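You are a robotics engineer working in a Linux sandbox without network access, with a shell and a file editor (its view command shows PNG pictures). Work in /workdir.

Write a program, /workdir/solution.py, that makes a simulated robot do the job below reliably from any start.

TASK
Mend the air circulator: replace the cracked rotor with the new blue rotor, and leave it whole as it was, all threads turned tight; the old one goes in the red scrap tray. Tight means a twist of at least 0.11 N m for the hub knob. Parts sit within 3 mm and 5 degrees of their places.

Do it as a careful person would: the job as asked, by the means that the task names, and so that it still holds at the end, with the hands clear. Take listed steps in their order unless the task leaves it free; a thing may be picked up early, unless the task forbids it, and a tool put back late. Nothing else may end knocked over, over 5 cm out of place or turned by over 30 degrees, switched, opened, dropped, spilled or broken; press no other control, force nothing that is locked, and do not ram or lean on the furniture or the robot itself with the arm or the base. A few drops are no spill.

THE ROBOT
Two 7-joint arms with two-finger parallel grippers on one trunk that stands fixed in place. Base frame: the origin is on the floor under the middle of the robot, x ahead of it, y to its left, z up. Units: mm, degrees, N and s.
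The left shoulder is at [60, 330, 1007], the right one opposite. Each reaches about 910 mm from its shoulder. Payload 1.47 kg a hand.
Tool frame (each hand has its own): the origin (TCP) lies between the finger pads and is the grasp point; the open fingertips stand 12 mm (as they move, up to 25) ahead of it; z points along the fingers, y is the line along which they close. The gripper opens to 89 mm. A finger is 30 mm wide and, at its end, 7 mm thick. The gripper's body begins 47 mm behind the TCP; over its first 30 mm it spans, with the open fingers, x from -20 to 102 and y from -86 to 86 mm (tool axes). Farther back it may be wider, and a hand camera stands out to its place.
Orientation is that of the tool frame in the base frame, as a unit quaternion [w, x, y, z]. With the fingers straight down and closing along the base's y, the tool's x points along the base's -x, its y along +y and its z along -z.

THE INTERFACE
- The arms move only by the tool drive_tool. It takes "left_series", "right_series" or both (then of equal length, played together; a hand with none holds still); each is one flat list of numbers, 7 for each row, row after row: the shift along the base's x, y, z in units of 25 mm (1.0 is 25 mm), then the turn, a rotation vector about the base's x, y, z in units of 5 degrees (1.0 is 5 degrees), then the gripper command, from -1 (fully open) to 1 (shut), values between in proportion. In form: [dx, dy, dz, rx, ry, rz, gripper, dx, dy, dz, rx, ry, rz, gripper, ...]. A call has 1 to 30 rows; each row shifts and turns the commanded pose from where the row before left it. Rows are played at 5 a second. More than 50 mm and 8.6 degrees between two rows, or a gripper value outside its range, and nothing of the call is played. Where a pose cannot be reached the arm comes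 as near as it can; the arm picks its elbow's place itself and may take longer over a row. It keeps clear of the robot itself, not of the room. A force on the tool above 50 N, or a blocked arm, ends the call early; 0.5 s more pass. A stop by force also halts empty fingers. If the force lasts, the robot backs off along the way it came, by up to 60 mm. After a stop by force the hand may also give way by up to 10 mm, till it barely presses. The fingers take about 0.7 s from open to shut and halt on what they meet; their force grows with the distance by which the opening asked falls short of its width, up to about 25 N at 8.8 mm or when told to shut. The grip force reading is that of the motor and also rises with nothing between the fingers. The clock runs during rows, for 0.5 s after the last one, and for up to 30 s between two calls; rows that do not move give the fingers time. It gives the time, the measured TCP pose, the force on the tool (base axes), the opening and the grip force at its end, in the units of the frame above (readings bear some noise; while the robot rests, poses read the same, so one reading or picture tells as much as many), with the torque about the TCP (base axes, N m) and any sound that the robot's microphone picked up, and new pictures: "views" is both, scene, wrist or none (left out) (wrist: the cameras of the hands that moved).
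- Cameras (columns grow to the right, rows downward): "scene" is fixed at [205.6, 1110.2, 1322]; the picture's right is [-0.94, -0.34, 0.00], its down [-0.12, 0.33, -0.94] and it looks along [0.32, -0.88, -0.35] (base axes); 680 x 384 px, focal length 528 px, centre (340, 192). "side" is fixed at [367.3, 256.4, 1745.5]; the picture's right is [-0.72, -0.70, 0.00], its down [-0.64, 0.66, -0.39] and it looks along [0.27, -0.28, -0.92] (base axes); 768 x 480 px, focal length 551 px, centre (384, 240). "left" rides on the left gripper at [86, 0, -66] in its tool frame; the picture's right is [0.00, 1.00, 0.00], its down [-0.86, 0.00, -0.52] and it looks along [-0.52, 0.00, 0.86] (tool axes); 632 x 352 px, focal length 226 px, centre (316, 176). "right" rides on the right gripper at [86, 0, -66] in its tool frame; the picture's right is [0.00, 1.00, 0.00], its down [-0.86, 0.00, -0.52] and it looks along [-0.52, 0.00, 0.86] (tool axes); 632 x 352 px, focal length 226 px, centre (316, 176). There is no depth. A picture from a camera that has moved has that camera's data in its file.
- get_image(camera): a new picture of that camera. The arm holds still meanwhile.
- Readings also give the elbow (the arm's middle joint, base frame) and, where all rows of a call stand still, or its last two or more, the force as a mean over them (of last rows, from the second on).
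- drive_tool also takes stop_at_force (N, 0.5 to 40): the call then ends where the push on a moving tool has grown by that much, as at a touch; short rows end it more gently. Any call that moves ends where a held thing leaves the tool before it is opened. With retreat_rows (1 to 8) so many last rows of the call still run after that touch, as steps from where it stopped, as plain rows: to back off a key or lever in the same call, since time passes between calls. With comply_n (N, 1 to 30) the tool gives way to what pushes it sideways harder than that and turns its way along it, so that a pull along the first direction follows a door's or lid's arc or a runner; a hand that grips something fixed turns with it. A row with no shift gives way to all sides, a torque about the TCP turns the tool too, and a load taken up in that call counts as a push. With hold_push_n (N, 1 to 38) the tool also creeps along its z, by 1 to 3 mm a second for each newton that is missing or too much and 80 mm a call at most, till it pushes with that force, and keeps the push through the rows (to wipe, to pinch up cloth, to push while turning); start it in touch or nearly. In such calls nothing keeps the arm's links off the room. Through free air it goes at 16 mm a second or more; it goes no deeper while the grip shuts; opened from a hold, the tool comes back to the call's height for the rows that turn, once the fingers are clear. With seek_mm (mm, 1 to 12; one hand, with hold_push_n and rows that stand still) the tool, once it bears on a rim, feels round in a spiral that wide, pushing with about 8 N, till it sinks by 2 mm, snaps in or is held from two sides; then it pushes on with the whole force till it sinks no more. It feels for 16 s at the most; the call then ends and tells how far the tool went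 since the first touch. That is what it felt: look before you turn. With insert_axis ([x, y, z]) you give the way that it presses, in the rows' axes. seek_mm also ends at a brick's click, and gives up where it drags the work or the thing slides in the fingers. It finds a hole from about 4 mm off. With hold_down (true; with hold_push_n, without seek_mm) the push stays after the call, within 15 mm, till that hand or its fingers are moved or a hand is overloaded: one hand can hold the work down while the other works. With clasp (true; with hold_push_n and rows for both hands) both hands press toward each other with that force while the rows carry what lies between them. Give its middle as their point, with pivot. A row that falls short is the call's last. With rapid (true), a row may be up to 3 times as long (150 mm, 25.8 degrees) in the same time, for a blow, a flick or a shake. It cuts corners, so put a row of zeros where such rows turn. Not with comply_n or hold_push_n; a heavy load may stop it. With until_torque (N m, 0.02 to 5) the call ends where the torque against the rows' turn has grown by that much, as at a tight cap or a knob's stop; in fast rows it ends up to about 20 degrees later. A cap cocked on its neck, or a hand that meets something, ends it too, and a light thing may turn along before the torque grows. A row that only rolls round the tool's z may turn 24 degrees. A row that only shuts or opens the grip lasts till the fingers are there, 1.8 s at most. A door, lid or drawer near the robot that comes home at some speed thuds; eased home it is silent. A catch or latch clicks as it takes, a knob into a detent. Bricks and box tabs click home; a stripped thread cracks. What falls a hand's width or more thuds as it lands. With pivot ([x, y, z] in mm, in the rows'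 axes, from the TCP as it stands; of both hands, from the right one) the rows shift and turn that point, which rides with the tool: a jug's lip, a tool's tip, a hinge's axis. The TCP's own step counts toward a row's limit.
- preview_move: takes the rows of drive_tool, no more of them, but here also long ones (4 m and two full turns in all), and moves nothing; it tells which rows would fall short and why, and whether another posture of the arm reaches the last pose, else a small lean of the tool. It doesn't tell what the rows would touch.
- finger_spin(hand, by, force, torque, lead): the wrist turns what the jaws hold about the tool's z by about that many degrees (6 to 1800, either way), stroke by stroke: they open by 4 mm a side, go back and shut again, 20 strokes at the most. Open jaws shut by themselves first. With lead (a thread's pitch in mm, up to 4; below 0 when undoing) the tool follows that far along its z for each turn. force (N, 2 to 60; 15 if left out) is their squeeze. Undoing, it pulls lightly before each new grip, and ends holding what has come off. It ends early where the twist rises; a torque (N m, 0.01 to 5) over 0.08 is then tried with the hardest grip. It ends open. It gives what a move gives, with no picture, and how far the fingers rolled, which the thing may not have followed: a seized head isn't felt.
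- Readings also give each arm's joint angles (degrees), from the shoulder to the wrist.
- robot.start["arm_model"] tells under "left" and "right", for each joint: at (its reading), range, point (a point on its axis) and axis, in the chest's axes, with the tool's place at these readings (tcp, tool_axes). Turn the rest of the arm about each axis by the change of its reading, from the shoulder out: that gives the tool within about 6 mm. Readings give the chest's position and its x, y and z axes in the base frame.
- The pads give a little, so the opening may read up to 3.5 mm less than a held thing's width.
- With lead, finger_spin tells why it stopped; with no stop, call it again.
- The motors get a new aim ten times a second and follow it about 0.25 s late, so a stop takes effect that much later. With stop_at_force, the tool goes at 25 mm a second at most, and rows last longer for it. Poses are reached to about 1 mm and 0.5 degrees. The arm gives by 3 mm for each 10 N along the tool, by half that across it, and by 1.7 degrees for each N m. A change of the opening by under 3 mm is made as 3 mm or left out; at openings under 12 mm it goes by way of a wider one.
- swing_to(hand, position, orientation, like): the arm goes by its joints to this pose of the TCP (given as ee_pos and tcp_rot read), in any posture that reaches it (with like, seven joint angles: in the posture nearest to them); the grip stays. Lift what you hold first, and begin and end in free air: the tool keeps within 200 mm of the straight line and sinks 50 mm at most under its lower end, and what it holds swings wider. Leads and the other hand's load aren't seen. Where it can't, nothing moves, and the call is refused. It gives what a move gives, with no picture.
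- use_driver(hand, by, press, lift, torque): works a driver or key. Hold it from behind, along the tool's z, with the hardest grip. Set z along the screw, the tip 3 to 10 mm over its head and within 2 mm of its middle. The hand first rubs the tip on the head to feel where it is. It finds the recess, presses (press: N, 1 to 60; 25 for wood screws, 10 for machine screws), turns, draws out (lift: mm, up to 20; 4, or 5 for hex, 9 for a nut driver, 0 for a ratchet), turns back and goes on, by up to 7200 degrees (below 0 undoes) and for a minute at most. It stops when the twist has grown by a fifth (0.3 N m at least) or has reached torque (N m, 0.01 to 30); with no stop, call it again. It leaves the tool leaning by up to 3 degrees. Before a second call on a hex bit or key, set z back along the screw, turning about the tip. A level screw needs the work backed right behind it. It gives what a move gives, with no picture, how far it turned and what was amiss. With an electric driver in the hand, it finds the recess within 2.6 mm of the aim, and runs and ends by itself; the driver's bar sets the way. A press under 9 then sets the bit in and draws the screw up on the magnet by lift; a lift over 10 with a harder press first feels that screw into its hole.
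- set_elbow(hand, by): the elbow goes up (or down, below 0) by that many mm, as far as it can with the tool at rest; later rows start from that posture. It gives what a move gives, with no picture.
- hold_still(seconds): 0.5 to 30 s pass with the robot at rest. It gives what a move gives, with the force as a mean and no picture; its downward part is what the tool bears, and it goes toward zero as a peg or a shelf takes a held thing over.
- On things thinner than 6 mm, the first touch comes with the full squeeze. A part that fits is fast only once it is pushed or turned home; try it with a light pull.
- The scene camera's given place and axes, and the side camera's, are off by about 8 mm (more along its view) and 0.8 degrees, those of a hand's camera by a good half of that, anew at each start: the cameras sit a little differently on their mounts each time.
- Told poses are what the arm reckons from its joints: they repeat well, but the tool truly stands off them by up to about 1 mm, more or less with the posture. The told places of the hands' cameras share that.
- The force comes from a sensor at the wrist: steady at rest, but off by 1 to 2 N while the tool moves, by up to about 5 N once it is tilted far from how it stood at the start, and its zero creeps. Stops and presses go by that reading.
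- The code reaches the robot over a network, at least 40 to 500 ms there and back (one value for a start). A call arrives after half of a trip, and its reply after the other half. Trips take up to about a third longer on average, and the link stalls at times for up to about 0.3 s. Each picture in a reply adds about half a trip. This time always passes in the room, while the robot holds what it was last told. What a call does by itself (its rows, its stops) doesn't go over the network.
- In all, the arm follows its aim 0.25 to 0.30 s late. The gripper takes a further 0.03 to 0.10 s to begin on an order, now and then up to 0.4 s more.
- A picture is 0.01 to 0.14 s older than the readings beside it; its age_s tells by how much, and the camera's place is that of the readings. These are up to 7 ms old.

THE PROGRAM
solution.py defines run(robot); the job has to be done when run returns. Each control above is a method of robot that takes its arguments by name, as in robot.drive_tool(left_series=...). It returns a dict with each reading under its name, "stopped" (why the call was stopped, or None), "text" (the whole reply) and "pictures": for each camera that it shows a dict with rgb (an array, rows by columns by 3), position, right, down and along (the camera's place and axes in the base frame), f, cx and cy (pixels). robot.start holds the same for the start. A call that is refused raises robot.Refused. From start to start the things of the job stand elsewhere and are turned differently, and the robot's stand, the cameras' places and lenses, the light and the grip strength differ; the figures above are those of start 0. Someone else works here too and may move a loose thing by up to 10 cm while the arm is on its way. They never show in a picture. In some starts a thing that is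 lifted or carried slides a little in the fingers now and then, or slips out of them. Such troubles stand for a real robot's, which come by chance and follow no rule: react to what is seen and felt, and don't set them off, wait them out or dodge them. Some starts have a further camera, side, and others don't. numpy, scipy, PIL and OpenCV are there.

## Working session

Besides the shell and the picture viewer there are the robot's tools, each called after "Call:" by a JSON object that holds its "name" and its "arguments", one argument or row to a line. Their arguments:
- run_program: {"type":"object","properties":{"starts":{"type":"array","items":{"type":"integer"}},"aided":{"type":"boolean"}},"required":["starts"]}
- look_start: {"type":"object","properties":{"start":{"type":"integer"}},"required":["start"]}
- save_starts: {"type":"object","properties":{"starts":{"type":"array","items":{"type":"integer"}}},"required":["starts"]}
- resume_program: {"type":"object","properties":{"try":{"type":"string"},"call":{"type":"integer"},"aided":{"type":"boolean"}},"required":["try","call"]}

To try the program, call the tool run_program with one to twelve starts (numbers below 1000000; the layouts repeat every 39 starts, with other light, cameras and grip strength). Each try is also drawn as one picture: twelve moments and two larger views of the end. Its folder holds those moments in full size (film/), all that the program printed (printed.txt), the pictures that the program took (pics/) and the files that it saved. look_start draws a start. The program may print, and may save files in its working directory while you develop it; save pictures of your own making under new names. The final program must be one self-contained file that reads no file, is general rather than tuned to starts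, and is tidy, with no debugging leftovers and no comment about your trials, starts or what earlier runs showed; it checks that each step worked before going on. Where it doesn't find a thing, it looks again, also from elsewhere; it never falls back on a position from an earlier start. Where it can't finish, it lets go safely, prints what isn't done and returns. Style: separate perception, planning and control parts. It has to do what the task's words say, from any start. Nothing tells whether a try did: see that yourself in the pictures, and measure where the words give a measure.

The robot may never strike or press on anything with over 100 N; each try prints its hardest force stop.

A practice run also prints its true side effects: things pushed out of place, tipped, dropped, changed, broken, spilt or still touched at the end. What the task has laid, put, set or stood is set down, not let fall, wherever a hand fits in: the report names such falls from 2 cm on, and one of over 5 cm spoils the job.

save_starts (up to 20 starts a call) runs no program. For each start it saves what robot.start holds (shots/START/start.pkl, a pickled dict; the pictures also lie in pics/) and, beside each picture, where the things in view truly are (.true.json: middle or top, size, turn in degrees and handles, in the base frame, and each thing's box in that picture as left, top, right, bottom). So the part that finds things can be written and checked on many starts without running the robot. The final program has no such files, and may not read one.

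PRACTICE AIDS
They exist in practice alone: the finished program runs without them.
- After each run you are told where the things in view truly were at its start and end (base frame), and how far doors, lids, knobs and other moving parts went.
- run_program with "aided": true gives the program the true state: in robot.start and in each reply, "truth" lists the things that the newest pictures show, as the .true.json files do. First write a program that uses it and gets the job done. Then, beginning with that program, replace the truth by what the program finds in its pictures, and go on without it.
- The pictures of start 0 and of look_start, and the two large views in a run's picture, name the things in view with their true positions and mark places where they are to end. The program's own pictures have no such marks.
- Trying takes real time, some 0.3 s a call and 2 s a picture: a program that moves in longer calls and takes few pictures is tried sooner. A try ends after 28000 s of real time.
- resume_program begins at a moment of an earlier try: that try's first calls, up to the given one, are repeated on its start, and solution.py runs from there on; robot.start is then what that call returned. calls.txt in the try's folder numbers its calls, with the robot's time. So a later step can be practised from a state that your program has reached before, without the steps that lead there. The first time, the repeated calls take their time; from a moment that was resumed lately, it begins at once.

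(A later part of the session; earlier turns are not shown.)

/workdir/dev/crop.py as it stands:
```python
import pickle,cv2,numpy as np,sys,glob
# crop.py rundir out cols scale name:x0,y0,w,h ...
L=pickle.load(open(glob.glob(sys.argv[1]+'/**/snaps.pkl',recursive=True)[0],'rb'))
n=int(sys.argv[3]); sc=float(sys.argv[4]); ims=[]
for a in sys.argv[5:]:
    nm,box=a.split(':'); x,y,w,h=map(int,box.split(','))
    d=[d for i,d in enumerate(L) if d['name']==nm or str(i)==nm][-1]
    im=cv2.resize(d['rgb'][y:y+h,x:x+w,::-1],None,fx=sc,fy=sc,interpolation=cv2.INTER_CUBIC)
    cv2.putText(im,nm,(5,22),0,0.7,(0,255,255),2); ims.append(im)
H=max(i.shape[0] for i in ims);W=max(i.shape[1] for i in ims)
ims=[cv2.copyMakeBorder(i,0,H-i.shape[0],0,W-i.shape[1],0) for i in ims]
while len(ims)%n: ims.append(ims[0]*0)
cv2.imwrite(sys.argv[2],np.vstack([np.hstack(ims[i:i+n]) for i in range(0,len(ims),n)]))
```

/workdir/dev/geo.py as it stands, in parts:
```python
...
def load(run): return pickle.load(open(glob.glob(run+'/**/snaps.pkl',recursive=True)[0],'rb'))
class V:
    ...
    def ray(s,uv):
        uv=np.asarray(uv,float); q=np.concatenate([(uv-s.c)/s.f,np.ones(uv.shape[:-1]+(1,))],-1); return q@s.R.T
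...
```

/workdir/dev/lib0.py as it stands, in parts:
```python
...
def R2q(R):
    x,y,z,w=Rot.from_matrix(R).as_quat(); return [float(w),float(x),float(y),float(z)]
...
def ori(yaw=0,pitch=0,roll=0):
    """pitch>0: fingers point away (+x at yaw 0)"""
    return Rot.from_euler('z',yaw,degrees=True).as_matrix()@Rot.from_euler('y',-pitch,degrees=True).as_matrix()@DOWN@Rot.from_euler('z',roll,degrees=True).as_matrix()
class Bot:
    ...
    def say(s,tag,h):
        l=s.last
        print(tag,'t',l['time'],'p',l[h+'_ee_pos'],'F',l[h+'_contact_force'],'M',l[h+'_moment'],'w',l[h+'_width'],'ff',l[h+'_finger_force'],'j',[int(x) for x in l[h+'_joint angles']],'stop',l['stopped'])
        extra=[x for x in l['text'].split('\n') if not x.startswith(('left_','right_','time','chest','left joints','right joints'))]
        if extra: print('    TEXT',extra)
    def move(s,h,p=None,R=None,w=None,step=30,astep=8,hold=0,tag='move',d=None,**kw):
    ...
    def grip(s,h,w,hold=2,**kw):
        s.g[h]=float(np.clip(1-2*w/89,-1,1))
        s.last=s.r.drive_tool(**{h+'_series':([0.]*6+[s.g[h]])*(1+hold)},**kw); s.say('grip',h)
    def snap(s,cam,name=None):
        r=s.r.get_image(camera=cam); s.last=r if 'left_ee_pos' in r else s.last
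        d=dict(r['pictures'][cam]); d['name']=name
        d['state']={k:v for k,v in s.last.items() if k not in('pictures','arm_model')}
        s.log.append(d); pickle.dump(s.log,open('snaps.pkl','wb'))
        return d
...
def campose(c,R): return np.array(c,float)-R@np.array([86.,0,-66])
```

```bash
cd /workdir; cat > dev/t2.py <<'E'
import sys; sys.path.insert(0,'dev')
from geo import *
np.set_printoptions(precision=2,suppress=True,linewidth=150)
cal=np.load('dev/cal0r.npy')
L=load('runs/004_start0'); Vs={d['name']:V(d,cal) for d in L}
c=np.array([670.9,-178.4])
# silhouette radius/height of picked pixels
def rz(v,uv):
    r=v.ray(np.array(uv)); t=((c-v.p[:2])@r[:2])/(r[:2]@r[:2]); X=v.p+t*r; return np.linalg.norm(X[:2]-c),X[2]
def front(v,uv,R):
    r=v.ray(np.array(uv)); o=v.p[:2]-c; a=r[:2]@r[:2]; b=o@r[:2]; t=(-b-np.sqrt(b*b-a*(o@o-R*R)))/a; return (v.p+t*r)[2]
P=lambda x,y:(160+x/2.5-.3,60+y/2.5-.3)
v=Vs['side2']
for n,x,y in(('shoulder',1580,381),('rim',1598,300),('bossR',1420,440),('bossL',1308,440),('knobR',1381,360),('knobL',1330,360),('hubR',1410,325),('hubL',1314,325)): print(n,rz(v,P(x-900,y)))
print('rim bottom white',front(v,P(1370-900,256),88.5),'teal bottom',front(v,P(1370-900,278),88.5),'teal top',front(v,P(1370-900,301),88.5),'shoulder',front(v,P(1370-900,387),82),'boss bottom',front(v,P(1365-900,417),21),'boss top',front(v,P(1365-900,458),21))
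v=Vs['side1']
print('knob',[rz(v,P(x,y)) for x,y in((378,400),(424,400),(347,372),(440,372))],front(v,P(400,382),17),front(v,P(400,432),9))
E
python3 dev/t2.py
cat > dev/exp1.py <<'E'
def run(robot):
    b=Bot(robot)
    b.move('left',[400,300,1050])
    h='right'
    b.last=robot.swing_to(hand=h,position=[500,-270,1000],orientation=R2q(ori(0,0,123.5)),like=[10,0,0,100,0,80,-45]); b.say('swing',h)
    for i in range(2): b.last=robot.hold_still(seconds=0.5); b.say('still',h)
    for i in range(3):
        b.last=robot.drive_tool(right_series=[1.2,0.4,-0.4,0,0,0,-1]); b.say('d(30,10,-10)',h)
    b.last=robot.hold_still(seconds=0.5); b.say('still',h)
    for i in range(3):
        b.last=robot.drive_tool(right_series=[0.3/25,0,0,0,0,0,-1]); b.say('d(.3,0,0)',h)
    R=ori(0,0,123.5)
    peg=np.array([613.5,-265,0]); out=np.array([-.553,-.833,0])
    b.move(h,peg+2*out+[0,0,920],R,w=36,hold=2); b.snap(h,'abovepeg')
    b.move(h,peg+2*out+[0,0,884],R,hold=2,stop_at_force=5); b.snap(h,'atpeg')
    b.grip(h,0,hold=4); b.snap(h,'gripped')
    for i in range(8): b.move(h,d=[0,0,1.5],R=None,hold=2)
    b.move(h,d=[0,0,20]); b.snap(h,'lifted')
    b.move(h,[499.4,-268.3,900],ori(0,0,90)); b.snap(h,'lifted2')
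    R2=ori(-90,55)
    b.move('left',campose([499,-80,900],R2),R2); b.snap('left','pegside')
E
cat dev/lib0.py dev/exp1.py > solution.py
```

```text
shoulder (np.float64(81.30528642490277), np.float64(878.7526882329496))
rim (np.float64(89.18992709804796), np.float64(850.7865900062642))
bossR (np.float64(22.76344415420106), np.float64(901.8611049264495))
bossL (np.float64(22.66875547681544), np.float64(902.136381703538))
knobR (np.float64(8.254418125606719), np.float64(869.683863477443))
knobL (np.float64(13.023989114845802), np.float64(869.4647725430431))
hubR (np.float64(20.667107773224174), np.float64(855.3986233125107))
hubL (np.float64(19.55914530788994), np.float64(854.631160223085))
rim bottom white 844.5061101662872 teal bottom 850.6091750742818 teal top 856.9092294849848 shoulder 879.8387459733633 boss bottom 891.676785018272 boss top 906.6255831315625
knob [(np.float64(6.432429254274148), np.float64(869.9169873991572)), (np.float64(13.790056622131702), np.float64(870.0019892500579)), (np.float64(20.11627975005034), np.float64(857.6869836393005)), (np.float64(21.019779830541797), np.float64(857.9024773370928))] 862.256245464254 883.0031599132386
```

```bash
cd /workdir; sed -i "s/b.move(h,\[499.4,-268.3,900\],ori(0,0,90))/b.move(h,[499.4,-268.3,920],ori(0,0,180))/; s/campose(\[499,-80,900\],R2)/campose([499,-50,885],R2)/; s/R2=ori(-90,55)/R2=ori(-90,45)/" dev/exp1.py; cat dev/lib0.py dev/exp1.py > solution.py
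```

```text
(no output)
```

Call:
{"name": "run_program", "arguments": {
  "starts": [0],
  "aided": true
}}

```text
start 0: the program ran to its end; ended at 41 s after 31 calls; force stops 0; side effects: wf peg is still touched; picture: runs/005_start0/film.png
truly, at the start (base frame, mm): circulator motor middle [685.0, -179.0, 807.0], turned -93.0 degrees; new blue rotor middle [508.0, 117.0, 757.0], turned 53.0 degrees; wire guard middle [685.0, -179.0, 878.0], turned -93.0 degrees; hub knob middle [671.0, -178.0, 873.0], turned -93.0 degrees; guard peg middle [774.0, -184.0, 858.0], turned -93.0 degrees; guard peg middle [624.0, -85.0, 858.0], turned -93.0 degrees; guard peg middle [613.0, -265.0, 858.0], turned -93.0 degrees; cracked rotor middle [671.0, -178.0, 847.0], turned -93.0 degrees; scrap top [715.0, 263.0, 746.0], turned -91.0 degrees
truly, at the end (base frame, mm): circulator motor middle [685.0, -179.0, 807.0], turned -93.0 degrees; new blue rotor middle [508.0, 117.0, 757.0], turned 53.0 degrees; wire guard middle [685.0, -179.0, 878.0], turned -93.0 degrees; hub knob middle [671.0, -178.0, 873.0], turned -93.0 degrees; guard peg middle [775.0, -184.0, 858.0], turned -93.0 degrees; guard peg middle [624.0, -85.0, 858.0], turned -93.0 degrees; guard peg middle [503.0, -268.0, 895.0], turned -150.0 degrees; cracked rotor middle [671.0, -178.0, 847.0], turned -93.0 degrees; scrap top [715.0, 263.0, 746.0], turned -91.0 degrees; blue job board middle [638.0, -70.0, 743.0], turned -91.0 degrees
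 [10, 12, 0, 100, 0, 66, -46] stop None
d(.3,0,0) t 12.5 p [590.4, -239.6, 969.9] F [0.0, 0.0, -0.2] M [0.01, 0.0, 0.0] w 88.8 ff 0.1 j [10, 12, 0, 100, 0, 66, -46] stop None
d(.3,0,0) t 13.5 p [590.4, -239.4, 970.0] F [-0.1, -0.1, -0.1] M [0.02, 0.0, 0.0] w 88.8 ff 0.0 j [10, 12, 0, 100, 0, 66, -46] stop None
d(.3,0,0) t 14.4 p [590.4, -239.4, 970.0] F [0.0, -0.1, -0.2] M [0.01, 0.0, 0.01] w 88.8 ff 0.1 j [10, 12, 0, 100, 0, 66, -46] stop None
move t 16.2 p [612.7, -267.1, 920.3] F [0.0, 0.1, 0.1] M [-0.01, 0.0, 0.01] w 36.0 ff 0.0 j [8, 18, -1, 100, 0, 60, -50] stop None
move t 19.3 p [612.4, -266.7, 883.5] F [0.0, 0.1, 0.0] M [-0.02, 0.01, 0.0] w 36.0 ff 0.1 j [8, 21, -1, 103, 0, 55, -50] stop None
grip t 21.5 p [612.1, -266.5, 883.7] F [-1.4, 0.8, 0.4] M [0.01, 0.07, 0.01] w 18.9 ff 25.1 j [8, 21, -1, 103, 0, 55, -50] stop None
move t 23.2 p [612.1, -266.5, 883.7] F [0.3, 0.6, -2.4] M [0.0, 0.02, 0.01] w 18.9 ff 25.3 j [8, 21, -1, 103, 0, 55, -50] stop None
move t 24.5 p [612.1, -266.6, 883.7] F [0.5, 2.6, -7.0] M [0.06, 0.01, 0.01] w 18.9 ff 24.9 j [7, 21, -1, 103, 0, 55, -50] stop None
move t 25.9 p [612.1, -266.6, 885.4] F [0.7, 1.3, -8.0] M [0.02, 0.04, 0.01] w 18.9 ff 25.1 j [8, 20, -1, 103, 0, 55, -50] stop None
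move t 27.2 p [612.2, -266.5, 887.1] F [0.4, 0.7, -8.0] M [0.0, 0.06, 0.0] w 18.9 ff 25.4 j [8, 20, -1, 103, 0, 55, -50] stop None
move t 28.6 p [612.2, -266.5, 892.1] F [-2.8, 0.4, -1.7] M [-0.05, 0.16, 0.01] w 18.9 ff 25.1 j [8, 20, -1, 102, 0, 56, -50] stop None
move t 30.0 p [612.4, -266.8, 894.7] F [-3.8, 0.0, 0.9] M [-0.02, 0.21, 0.01] w 18.9 ff 25.0 j [8, 20, -1, 102, 0, 57, -50] stop None
    TEXT ['heard: pop']
move t 31.3 p [612.5, -266.7, 894.8] F [-1.0, 0.4, 1.4] M [0.0, 0.1, 0.0] w 18.9 ff 25.2 j [8, 20, -1, 102, 0, 57, -50] stop None
move t 32.7 p [612.2, -266.6, 895.6] F [0.3, 0.1, -0.1] M [-0.01, 0.05, 0.0] w 18.9 ff 25.0 j [8, 20, -1, 102, 0, 57, -50] stop None
move t 33.7 p [611.6, -267.5, 915.4] F [0.1, 0.1, -0.5] M [-0.01, 0.04, -0.01] w 18.9 ff 24.6 j [7, 18, -1, 101, 0, 60, -50] stop None
move t 36.4 p [499.8, -268.0, 920.2] F [0.0, 0.2, -0.1] M [-0.02, 0.02, 0.0] w 18.9 ff 25.1 j [12, -1, -4, 127, 0, 54, 8] stop None
move t 40.5 p [486.0, -98.2, 917.7] F [-2.9, 1.5, -1.1] M [-0.25, -0.32, 0.27] w 88.8 ff 0.2 j [148, -96, -79, 114, -90, 62, -175] stop None
    TEXT ['left hand out of reach, approached as far as the arm can: row 15 (row 15: joint 7 at its end (1 is at the shoulder); short by 6.0 mm and 1.0 degrees)']
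```

```bash
cd /workdir; R=$(ls -d runs/* | tail -1); echo $R; cut -c1-200 $R/printed.txt; tail -3 $R/calls.txt; python3 dev/crop.py $R dev/a.png 3 2.5 abovepeg:190,130,250,200 atpeg:190,130,250,200 gripped:190,130,250,200 lifted:190,130,250,200 lifted2:190,130,250,200 pegside:190,130,250,200
```

```text
runs/005_start0
move t 2.3 p [400.3, 300.2, 1049.7] F [-0.4, 0.3, -0.2] M [-0.04, -0.04, -0.01] w 88.8 ff 0.1 j [28, -28, -18, 128, -8, 78, -166] stop None
swing t 5.0 p [500.4, -270.0, 1000.1] F [0.0, 0.0, 0.0] M [0.0, 0.0, 0.0] w 88.8 ff 0.2 j [9, -5, -1, 117, 0, 68, -48] stop None
still t 6.2 p [500.0, -270.0, 1000.3] F [0.2, 0.1, 0.1] M [-0.02, 0.03, 0.0] w 88.8 ff 0.0 j [9, -5, -1, 117, 0, 68, -48] stop None
still t 7.4 p [500.1, -270.0, 1000.3] F [0.1, 0.1, 0.0] M [-0.01, 0.01, 0.01] w 88.8 ff 0.1 j [9, -5, -1, 117, 0, 68, -48] stop None
d(30,10,-10) t 8.3 p [530.0, -259.7, 989.9] F [0.4, 0.3, 0.1] M [-0.04, 0.04, 0.0] w 88.8 ff 0.1 j [10, 0, -1, 112, 0, 67, -47] stop None
d(30,10,-10) t 9.3 p [560.6, -249.7, 980.3] F [0.3, 0.4, 0.0] M [-0.05, 0.02, -0.01] w 88.8 ff 0.0 j [10, 6, -1, 106, 0, 66, -47] stop None
d(30,10,-10) t 10.2 p [589.9, -239.5, 970.2] F [0.2, 0.3, -0.1] M [-0.05, 0.01, 0.0] w 88.8 ff 0.0 j [10, 12, 0, 100, 0, 66, -46] stop None
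still t 11.5 p [589.6, -239.9, 970.0] F [0.1, 0.1, -0.1] M [-0.02, 0.02, 0.01] w 88.8 ff 0.1 j [10, 12, 0, 100, 0, 66, -46] stop None
d(.3,0,0) t 12.5 p [590.4, -239.6, 969.9] F [0.0, 0.0, -0.2] M [0.01, 0.0, 0.0] w 88.8 ff 0.1 j [10, 12, 0, 100, 0, 66, -46] stop None
d(.3,0,0) t 13.5 p [590.4, -239.4, 970.0] F [-0.1, -0.1, -0.1] M [0.02, 0.0, 0.0] w 88.8 ff 0.0 j [10, 12, 0, 100, 0, 66, -46] stop None
d(.3,0,0) t 14.4 p [590.4, -239.4, 970.0] F [0.0, -0.1, -0.2] M [0.01, 0.0, 0.01] w 88.8 ff 0.1 j [10, 12, 0, 100, 0, 66, -46] stop None
move t 16.2 p [612.7, -267.1, 920.3] F [0.0, 0.1, 0.1] M [-0.01, 0.0, 0.01] w 36.0 ff 0.0 j [8, 18, -1, 100, 0, 60, -50] stop None
move t 19.3 p [612.4, -266.7, 883.5] F [0.0, 0.1, 0.0] M [-0.02, 0.01, 0.0] w 36.0 ff 0.1 j [8, 21, -1, 103, 0, 55, -50] stop None
grip t 21.5 p [612.1, -266.5, 883.7] F [-1.4, 0.8, 0.4] M [0.01, 0.07, 0.01] w 18.9 ff 25.1 j [8, 21, -1, 103, 0, 55, -50] stop None
move t 23.2 p [612.1, -266.5, 883.7] F [0.3, 0.6, -2.4] M [0.0, 0.02, 0.01] w 18.9 ff 25.3 j [8, 21, -1, 103, 0, 55, -50] stop None
move t 24.5 p [612.1, -266.6, 883.7] F [0.5, 2.6, -7.0] M [0.06, 0.01, 0.01] w 18.9 ff 24.9 j [7, 21, -1, 103, 0, 55, -50] stop None
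move t 25.9 p [612.1, -266.6, 885.4] F [0.7, 1.3, -8.0] M [0.02, 0.04, 0.01] w 18.9 ff 25.1 j [8, 20, -1, 103, 0, 55, -50] stop None
move t 27.2 p [612.2, -266.5, 887.1] F [0.4, 0.7, -8.0] M [0.0, 0.06, 0.0] w 18.9 ff 25.4 j [8, 20, -1, 103, 0, 55, -50] stop None
move t 28.6 p [612.2, -266.5, 892.1] F [-2.8, 0.4, -1.7] M [-0.05, 0.16, 0.01] w 18.9 ff 25.1 j [8, 20, -1, 102, 0, 56, -50] stop None
move t 30.0 p [612.4, -266.8, 894.7] F [-3.8, 0.0, 0.9] M [-0.02, 0.21, 0.01] w 18.9 ff 25.0 j [8, 20, -1, 102, 0, 57, -50] stop None
    TEXT ['heard: pop']
move t 31.3 p [612.5, -266.7, 894.8] F [-1.0, 0.4, 1.4] M [0.0, 0.1, 0.0] w 18.9 ff 25.2 j [8, 20, -1, 102, 0, 57, -50] stop None
move t 32.7 p [612.2, -266.6, 895.6] F [0.3, 0.1, -0.1] M [-0.01, 0.05, 0.0] w 18.9 ff 25.0 j [8, 20, -1, 102, 0, 57, -50] stop None
move t 33.7 p [611.6, -267.5, 915.4] F [0.1, 0.1, -0.5] M [-0.01, 0.04, -0.01] w 18.9 ff 24.6 j [7, 18, -1, 101, 0, 60, -50] stop None
move t 36.4 p [499.8, -268.0, 920.2] F [0.0, 0.2, -0.1] M [-0.02, 0.02, 0.0] w 18.9 ff 25.1 j [12, -1, -4, 127, 0, 54, 8] stop None
move t 40.5 p [486.0, -98.2, 917.7] F [-2.9, 1.5, -1.1] M [-0.25, -0.32, 0.27] w 88.8 ff 0.2 j [148, -96, -79, 114, -90, 62, -175] stop None
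    TEXT ['left hand out of reach, approached as far as the arm can: row 15 (row 15: joint 7 at its end (1 is at the shoulder); short by 6.0 mm and 1.0 degrees)']
29 36.5 s get_image
30 40.5 s drive_tool
31 40.8 s get_image
```

View /workdir/dev/a.png

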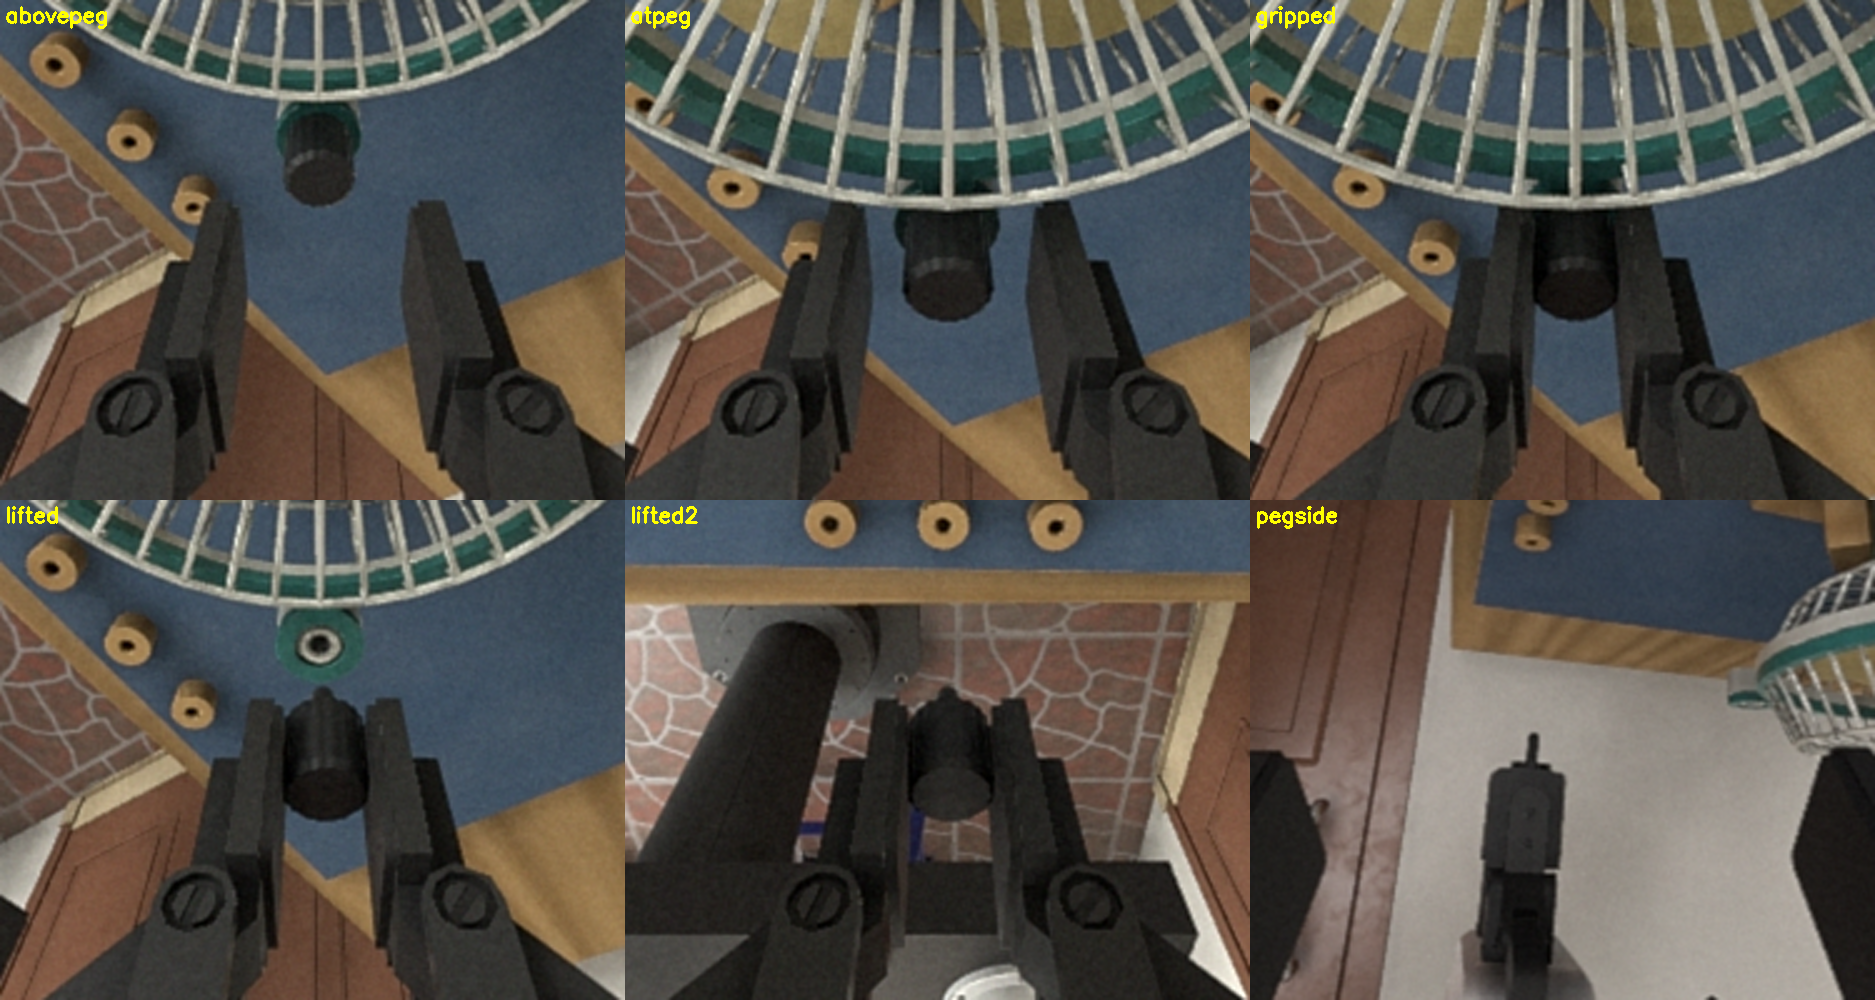

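```bash
cd /workdir; cat > dev/lib1.py <<'E'
import numpy as np, pickle, os
from scipy.spatial.transform import Rotation as Rot
def q2R(q): return Rot.from_quat([q[1],q[2],q[3],q[0]]).as_matrix()
def R2q(R):
    x,y,z,w=Rot.from_matrix(R).as_quat(); return [float(w),float(x),float(y),float(z)]
DOWN=np.diag([-1.,1,-1])
def A(*x): return np.array(x,float)
def u(a): return A(np.cos(np.radians(a)),np.sin(np.radians(a)),0)
def ori(o):
    """o=(lean x, lean y, heading of tool x): fingers lean toward (lx,ly)"""
    return Rot.from_rotvec(np.radians([o[1],-o[0],0])).as_matrix()@Rot.from_euler('z',o[2]-180,degrees=True).as_matrix()@DOWN
def unori(R,near):
    z=R[:,2]; a=np.degrees(np.arccos(np.clip(-z[2],-1,1))); n=np.hypot(z[0],z[1])+1e-12; l=z[:2]/n*a
    x=Rot.from_rotvec(np.radians([l[1],-l[0],0])).as_matrix().T@R[:,0]; hd=np.degrees(np.arctan2(x[1],x[0]))
    return A(l[0],l[1],near+(hd-near+180)%360-180)
def O(head,pitch=0,d=None):
    d=head if d is None else d
    return A(*(u(d)[:2]*pitch),head)
def tip(w): return np.sqrt(55**2-(35.5-(89-w)/2)**2)-30
LOG=[]
class Arm:
    def __init__(s,robot,h):
        s.r=robot; s.h=h; s.last=l=robot.start
        s.g=float(np.clip(1-2*l[h+'_width']/89,-1,1)) if l[h+'_finger_force']<3 else 1.
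        s.sync()
    def sync(s):
        j=s.last[s.h+'_joint angles']
        s.p=s.pos(); base=np.degrees(np.arctan2(s.p[1]-(330 if s.h=='left' else -330),s.p[0]-60))
        s.o=unori(s.rot(),base-j[6])
    def pos(s): return np.array(s.last[s.h+'_ee_pos'],float)
    def rot(s): return q2R(s.last[s.h+'_tcp_rot'])
    def say(s,tag):
        l=s.last;h=s.h
        print(h[0],tag,'t',l['time'],'p',l[h+'_ee_pos'],'o',np.round(unori(s.rot(),s.o[2]),1).tolist(),'F',l[h+'_contact_force'],'M',l[h+'_moment'],'w',l[h+'_width'],l[h+'_finger_force'],'j',[int(x) for x in l[h+'_joint angles']],l['stopped'] or '')
        extra=[x for x in l['text'].split('\n') if not x.startswith(('left_','right_','time','chest','left joints','right joints'))]
        if extra: print('    TEXT',extra)
    def move(s,p=None,o=None,w=None,step=30,astep=8,hold=0,tag='move',d=None,quiet=False,**kw):
        if d is not None: p=s.p+np.array(d,float)
        p=s.p if p is None else np.array(p,float); o=s.o if o is None else np.array(o,float)
        if w is not None: s.g=float(np.clip(1-2*w/89,-1,1))
        n=max(1,int(np.ceil(max(np.linalg.norm(p-s.p)/step,np.linalg.norm(o-s.o)/astep))))
        rows=[]
        for i in range(n):
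            rv=Rot.from_matrix(ori(s.o+(o-s.o)*(i+1)/n)@ori(s.o+(o-s.o)*i/n).T).as_rotvec(degrees=True)
            rows.append(list((p-s.p)/n/25)+list(rv/5)+[s.g])
        rows+=[[0]*6+[s.g]]*hold
        s.p,s.o=p,o
        for i in range(0,len(rows),30):
            s.last=s.r.drive_tool(**{s.h+'_series':[float(x) for r in rows[i:i+30] for x in r]},**kw)
            if s.last['stopped']: break
        if s.last['stopped'] or 'hold_push_n' in kw or 'comply_n' in kw or 'out of reach' in s.last['text']: s.sync()
        if not quiet or s.last['stopped'] or 'heard' in s.last['text'] or 'reach' in s.last['text']: s.say(tag)
        return s.last
    def go(s,*a,**k): return s.move(*a,quiet=True,**k)
    def grip(s,w,hold=1,**kw): return s.move(w=w,hold=hold,tag='grip',**kw)
    def call(s,name,**kw):
        s.last=getattr(s.r,name)(**kw)
        if name!='hold_still': s.sync()
        s.say(name); return s.last
    def swing(s,p,o,like):
        return s.call('swing_to',hand=s.h,position=[float(x) for x in p],orientation=R2q(ori(o)),like=like)
    def snap(s,name=None,cam=None):
        cam=cam or s.h
        r=s.r.get_image(camera=cam); s.last=r
        d=dict(r['pictures'][cam]); d['name']=name
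        d['state']={k:v for k,v in r.items() if k not in('pictures','arm_model')}
        LOG.append(d); pickle.dump(LOG,open('snaps.pkl','wb'))
        for t in r.get('truth',[]):
            if t['name'] in SHOW: print('     truth',t['name'],t['centre'],t['yaw'],t['tilt'])
        return d
SHOW=[]
C=A(670.9,-178.3,0)
PA=[-123.3,116.7,-3.3]
PEG=[C+103.7*u(a) for a in PA]
HOLD=[A(498.4,-317.9,0),A(499.4,-268.3,0),A(500.5,-218.6,0)]
def Z(z): return A(0,0,z)
E
cat > dev/exp1.py <<'E'
def run(robot):
    L=Arm(robot,'left');R=Arm(robot,'right')
    L.go([400,300,1050])
    R.swing([500,-270,1000],O(56.7),[10,0,0,100,0,80,-45])
    SHOW[:]=['guard peg']
    for i,(head,pitch) in enumerate(((56.7,0),(-63.3,0),(-3.3,18))):
        o=O(head,pitch); M=ori(o)
        pad=PEG[i]+Z(860.5+(2 if pitch else 0))+u(PA[i])*(3 if pitch else 1)
        tcp=pad-M[:,2]*tip(19)
        R.go(tcp+Z(50),o,w=34); R.snap('above%d'%i)
        R.move(tcp,hold=2,stop_at_force=5); R.grip(0); R.snap('grip%d'%i)
        R.move(d=[0,0,20],step=3,hold=2); R.go(d=[0,0,25]);R.snap('up%d'%i)
        off=M.T@(PEG[i]+Z(841)-tcp)
        o2=O(-90 if not pitch else 0,pitch); M2=ori(o2)
        o2=O(90,pitch); M2=ori(o2)
        R.go(HOLD[i]+Z(930)-M2@off,o2)
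        R.move(HOLD[i]+Z(763)-M2@off,hold=2); R.snap('overhold%d'%i)
        R.move(HOLD[i]+Z(738)-M2@off,step=2,stop_at_force=4,hold=2); print('  tip at',R.pos()+M2@off)
        R.grip(34); R.go(d=[0,0,40]); R.snap('inhold%d'%i); R.go(d=[0,0,130])
    SHOW[:]=['wire guard','hub knob','cracked rotor']
    R.go(C+Z(960),O(0),w=62); R.snap('guard')
    R.move(C+Z(895+tip(44)),hold=2,stop_at_force=5); R.grip(0)
    R.move(d=[0,0,10],step=3,hold=3);R.move(d=[0,0,40],step=8,hold=3); R.snap('guardup')
    R.go(A(650,-395,970)); R.go(A(650,-395,830)); R.snap('guardover')
    R.move(d=[0,0,-30],step=3,stop_at_force=4,hold=2); R.grip(62); R.go(d=[0,0,50]); R.snap('guarddown')
    R.go(d=[0,0,100]); R.go(C+Z(960)); R.snap('knob0'); R.go(C+Z(915)); R.snap('knob1')
    R.go(C+Z(915)-u(0)*25,O(0,25)); R.snap('knob2')
    R.go(C+Z(915),O(90)); R.snap('knob3')
E
cat dev/lib1.py dev/exp1.py > solution.py
```

```text
(no output)
```

Call:
{"name": "run_program", "arguments": {
  "starts": [0],
  "aided": true
}}

```text
start 0: the program ran to its end; ended at 116 s after 73 calls; force stops 0; side effects: none; picture: runs/006_start0/film.png
truly, at the start (base frame, mm): circulator motor middle [685.0, -179.0, 807.0], turned -93.0 degrees; new blue rotor middle [508.0, 117.0, 757.0], turned 53.0 degrees; wire guard middle [685.0, -179.0, 878.0], turned -93.0 degrees; hub knob middle [671.0, -178.0, 873.0], turned -93.0 degrees; guard peg middle [774.0, -184.0, 858.0], turned -93.0 degrees; guard peg middle [624.0, -85.0, 858.0], turned -93.0 degrees; guard peg middle [613.0, -265.0, 858.0], turned -93.0 degrees; cracked rotor middle [671.0, -178.0, 847.0], turned -93.0 degrees; scrap top [715.0, 263.0, 746.0], turned -91.0 degrees
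truly, at the end (base frame, mm): circulator motor middle [685.0, -179.0, 807.0], turned -94.0 degrees; new blue rotor middle [508.0, 117.0, 757.0], turned 53.0 degrees; wire guard middle [663.0, -395.0, 770.0], turned -94.0 degrees; hub knob middle [671.0, -178.0, 873.0], turned -94.0 degrees; guard peg middle [500.0, -218.0, 760.0], turned -2.0 degrees; guard peg middle [499.0, -268.0, 760.0], turned 58.0 degrees; guard peg middle [499.0, -318.0, 760.0], turned -60.0 degrees; cracked rotor middle [671.0, -177.0, 847.0], turned -94.0 degrees; scrap top [715.0, 263.0, 746.0], turned -91.0 degrees; blue job board middle [638.0, -70.0, 743.0], turned -91.0 degrees; circulator leaflet middle [946.0, 7.0, 863.0], turned -93.0 degrees; red scrap tray middle [715.0, 263.0, 758.0], turned -91.0 degrees
uard peg [499.0, -318.0, 760.0] -60.0 0
     truth wire guard [684.0, -178.0, 878.0] -94.0 0
     truth hub knob [671.0, -178.0, 873.0] -94.0 0
     truth cracked rotor [671.0, -177.0, 847.0] -94.0 0
r move t 87.8 p [670.7, -178.0, 918.9] o [0.3, 0.2, 0.2] F [0.3, 0.1, -0.1] M [-0.01, 0.05, 0.0] w 61.5 0.1 j [11, 33, 3, 78, -1, 67, 14] 
r grip t 89.4 p [671.0, -178.0, 919.2] o [-0.0, 0.1, 0.2] F [0.8, 0.4, 0.1] M [-0.06, 0.07, 0.0] w 45.9 25.0 j [11, 33, 3, 77, -1, 68, 14] 
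r move t 91.6 p [670.6, -178.4, 928.5] o [-0.0, 0.1, 0.2] F [0.3, 0.1, -1.6] M [0.0, 0.05, -0.01] w 45.9 24.5 j [11, 33, 3, 77, -1, 69, 14] 
r move t 93.9 p [670.6, -177.8, 968.8] o [-0.0, 0.1, 0.2] F [0.2, 0.2, -1.5] M [-0.03, 0.05, 0.0] w 45.9 24.8 j [11, 32, 3, 71, -1, 75, 14] 
     truth wire guard [684.0, -179.0, 928.0] -94.0 0
     truth hub knob [671.0, -178.0, 873.0] -94.0 0
     truth cracked rotor [671.0, -177.0, 847.0] -94.0 0
     truth wire guard [663.0, -396.0, 790.0] -94.0 0
     truth hub knob [671.0, -178.0, 873.0] -94.0 0
     truth cracked rotor [671.0, -177.0, 847.0] -94.0 0
r move t 101.3 p [650.2, -394.4, 810.8] o [-0.0, 0.1, 0.2] F [0.5, 0.3, -0.9] M [-0.04, 0.05, 0.0] w 45.9 24.9 j [-4, 33, -1, 96, 1, 49, -7] stopped in row 9 (right hand): the force on the tool changed by as much as was asked; the commanded pose now lies on the row's line, as far along as the tool got
    TEXT ["stopped in row 9 (right hand): the force on the tool changed by as much as was asked; the commanded pose now lies on the row's line, as far along as the tool got"]
r grip t 102.9 p [650.2, -394.5, 810.8] o [-0.0, 0.1, 0.2] F [0.3, 0.2, -0.1] M [-0.03, 0.06, 0.0] w 62.1 0.1 j [-4, 33, -1, 96, 1, 49, -7] 
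     truth wire guard [663.0, -395.0, 770.0] -94.0 0
     truth hub knob [671.0, -178.0, 873.0] -94.0 0
     truth cracked rotor [671.0, -177.0, 847.0] -94.0 0
     truth wire guard [663.0, -395.0, 770.0] -94.0 0
     truth hub knob [671.0, -178.0, 873.0] -94.0 0
     truth cracked rotor [671.0, -177.0, 847.0] -94.0 0
     truth wire guard [663.0, -395.0, 770.0] -94.0 0
     truth hub knob [671.0, -178.0, 873.0] -94.0 0
     truth cracked rotor [671.0, -177.0, 847.0] -94.0 0
     truth wire guard [663.0, -395.0, 770.0] -94.0 0
     truth hub knob [671.0, -178.0, 873.0] -94.0 0
     truth cracked rotor [671.0, -177.0, 847.0] -94.0 0
     truth wire guard [663.0, -395.0, 770.0] -94.0 0
     truth hub knob [671.0, -178.0, 873.0] -94.0 0
     truth cracked rotor [671.0, -177.0, 847.0] -94.0 0
```

```bash
cd /workdir; R=$(ls -d runs/* | tail -1); echo $R; cut -c1-230 $R/printed.txt | head -42; tail -1 $R/calls.txt; python3 dev/crop.py $R dev/a.png 3 2 grip2:160,80,310,240 overhold2:160,80,310,240 inhold2:160,80,310,240 guardup:160,80,310,240 guarddown:160,80,310,240 knob0:160,30,310,240 knob1:160,80,310,240 knob2:160,80,310,240 knob3:160,80,310,240
```

```text
runs/006_start0
r swing_to t 5.0 p [500.5, -270.2, 999.9] o [-0.2, -0.1, 56.7] F [0.0, 0.1, 0.1] M [-0.02, -0.01, 0.0] w 88.8 0.2 j [9, -5, -1, 117, 0, 68, -48] 
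     truth guard peg [774.0, -184.0, 858.0] -93.0 0
     truth guard peg [624.0, -85.0, 858.0] -93.0 0
     truth guard peg [613.0, -265.0, 858.0] -93.0 0
r move t 10.2 p [613.2, -265.4, 885.4] o [0.1, 0.1, 56.8] F [0.0, 0.2, 0.1] M [-0.03, 0.0, 0.0] w 33.9 0.1 j [7, 21, -1, 103, 0, 55, -50] 
r grip t 11.6 p [612.9, -265.2, 885.7] o [0.1, 0.1, 57.0] F [-1.2, 0.8, 0.5] M [-0.01, 0.05, 0.01] w 18.9 24.9 j [7, 21, -1, 103, 0, 55, -50] 
     truth guard peg [774.0, -184.0, 858.0] -93.0 0
     truth guard peg [624.0, -85.0, 858.0] -93.0 0
     truth guard peg [614.0, -265.0, 858.0] -93.0 0
r move t 14.5 p [613.0, -265.8, 906.2] o [0.1, 0.1, 56.8] F [0.0, 0.2, 0.0] M [-0.03, 0.01, 0.0] w 18.9 24.8 j [7, 19, -1, 102, 0, 58, -50] 
    TEXT ['heard: pop']
     truth guard peg [774.0, -184.0, 858.0] -93.0 0
     truth guard peg [624.0, -85.0, 858.0] -93.0 0
     truth guard peg [613.0, -265.0, 903.0] -93.0 0
r move t 20.1 p [498.1, -318.7, 807.8] o [0.2, 0.2, 90.0] F [0.3, 0.2, -0.1] M [-0.02, 0.05, 0.01] w 18.9 24.8 j [3, 9, -1, 135, 0, 35, -89] 
     truth guard peg [774.0, -184.0, 858.0] -93.0 0
     truth guard peg [624.0, -85.0, 858.0] -93.0 0
     truth guard peg [499.0, -318.0, 780.0] -60.0 0
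r move t 23.9 p [498.4, -318.6, 787.6] o [0.2, 0.1, 90.0] F [0.0, 0.0, 1.1] M [-0.03, 0.03, 0.0] w 18.9 24.8 j [3, 12, -1, 135, 0, 32, -89] stopped in row 14 (right hand): the force on the tool changed by as much as was asked; the
    TEXT ["stopped in row 14 (right hand): the force on the tool changed by as much as was asked; the commanded pose now lies on the row's line, as far along as the tool got"]
  tip at [ 498.4        -317.6         743.10227277]
r grip t 25.2 p [498.4, -318.6, 787.6] o [0.2, 0.1, 90.0] F [0.2, 0.1, 0.0] M [-0.02, 0.04, 0.0] w 33.6 0.1 j [3, 12, -1, 135, 0, 32, -89] 
     truth guard peg [774.0, -184.0, 858.0] -93.0 0
     truth guard peg [624.0, -85.0, 858.0] -93.0 0
     truth guard peg [499.0, -318.0, 760.0] -60.0 0
     truth guard peg [774.0, -184.0, 858.0] -93.0 0
     truth guard peg [624.0, -85.0, 858.0] -93.0 0
     truth guard peg [499.0, -318.0, 760.0] -60.0 0
r move t 36.6 p [624.9, -84.6, 885.2] o [-0.1, -0.2, -62.9] F [0.1, 0.1, 0.1] M [-0.01, 0.02, 0.01] w 33.6 0.1 j [25, 32, -2, 85, 1, 62, 85] 
r grip t 38.2 p [624.4, -84.8, 885.3] o [-0.3, -0.2, -62.9] F [-2.2, -0.9, 0.9] M [-0.03, 0.1, 0.0] w 18.9 24.5 j [25, 32, -2, 85, 1, 62, 85] 
     truth guard peg [774.0, -184.0, 858.0] -93.0 0
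     truth guard peg [624.0, -85.0, 858.0] -93.0 1
     truth guard peg [499.0, -318.0, 760.0] -60.0 0
r move t 41.0 p [624.3, -84.7, 905.8] o [-0.1, -0.1, -62.9] F [0.3, 0.0, -0.1] M [0.0, 0.04, -0.01] w 18.9 25.0 j [25, 31, -2, 84, 1, 64, 85] 
    TEXT ['heard: pop']
     truth guard peg [775.0, -184.0, 858.0] -93.0 0
     truth guard peg [625.0, -85.0, 903.0] -94.0 1
     truth guard peg [499.0, -318.0, 760.0] -60.0 0
r move t 49.6 p [500.6, -268.3, 807.6] o [0.0, 0.0, 89.9] F [0.1, 0.1, -0.2] M [-0.02, 0.02, 0.0] w 18.9 24.9 j [4, 10, 3, 133, -1, 36, -81] 
     truth guard peg [775.0, -184.0, 858.0] -93.0 0
     truth guard peg [501.0, -269.0, 780.0] 59.0 1
     truth guard peg [499.0, -318.0, 760.0] -60.0 0
73 115.4 s get_image
```

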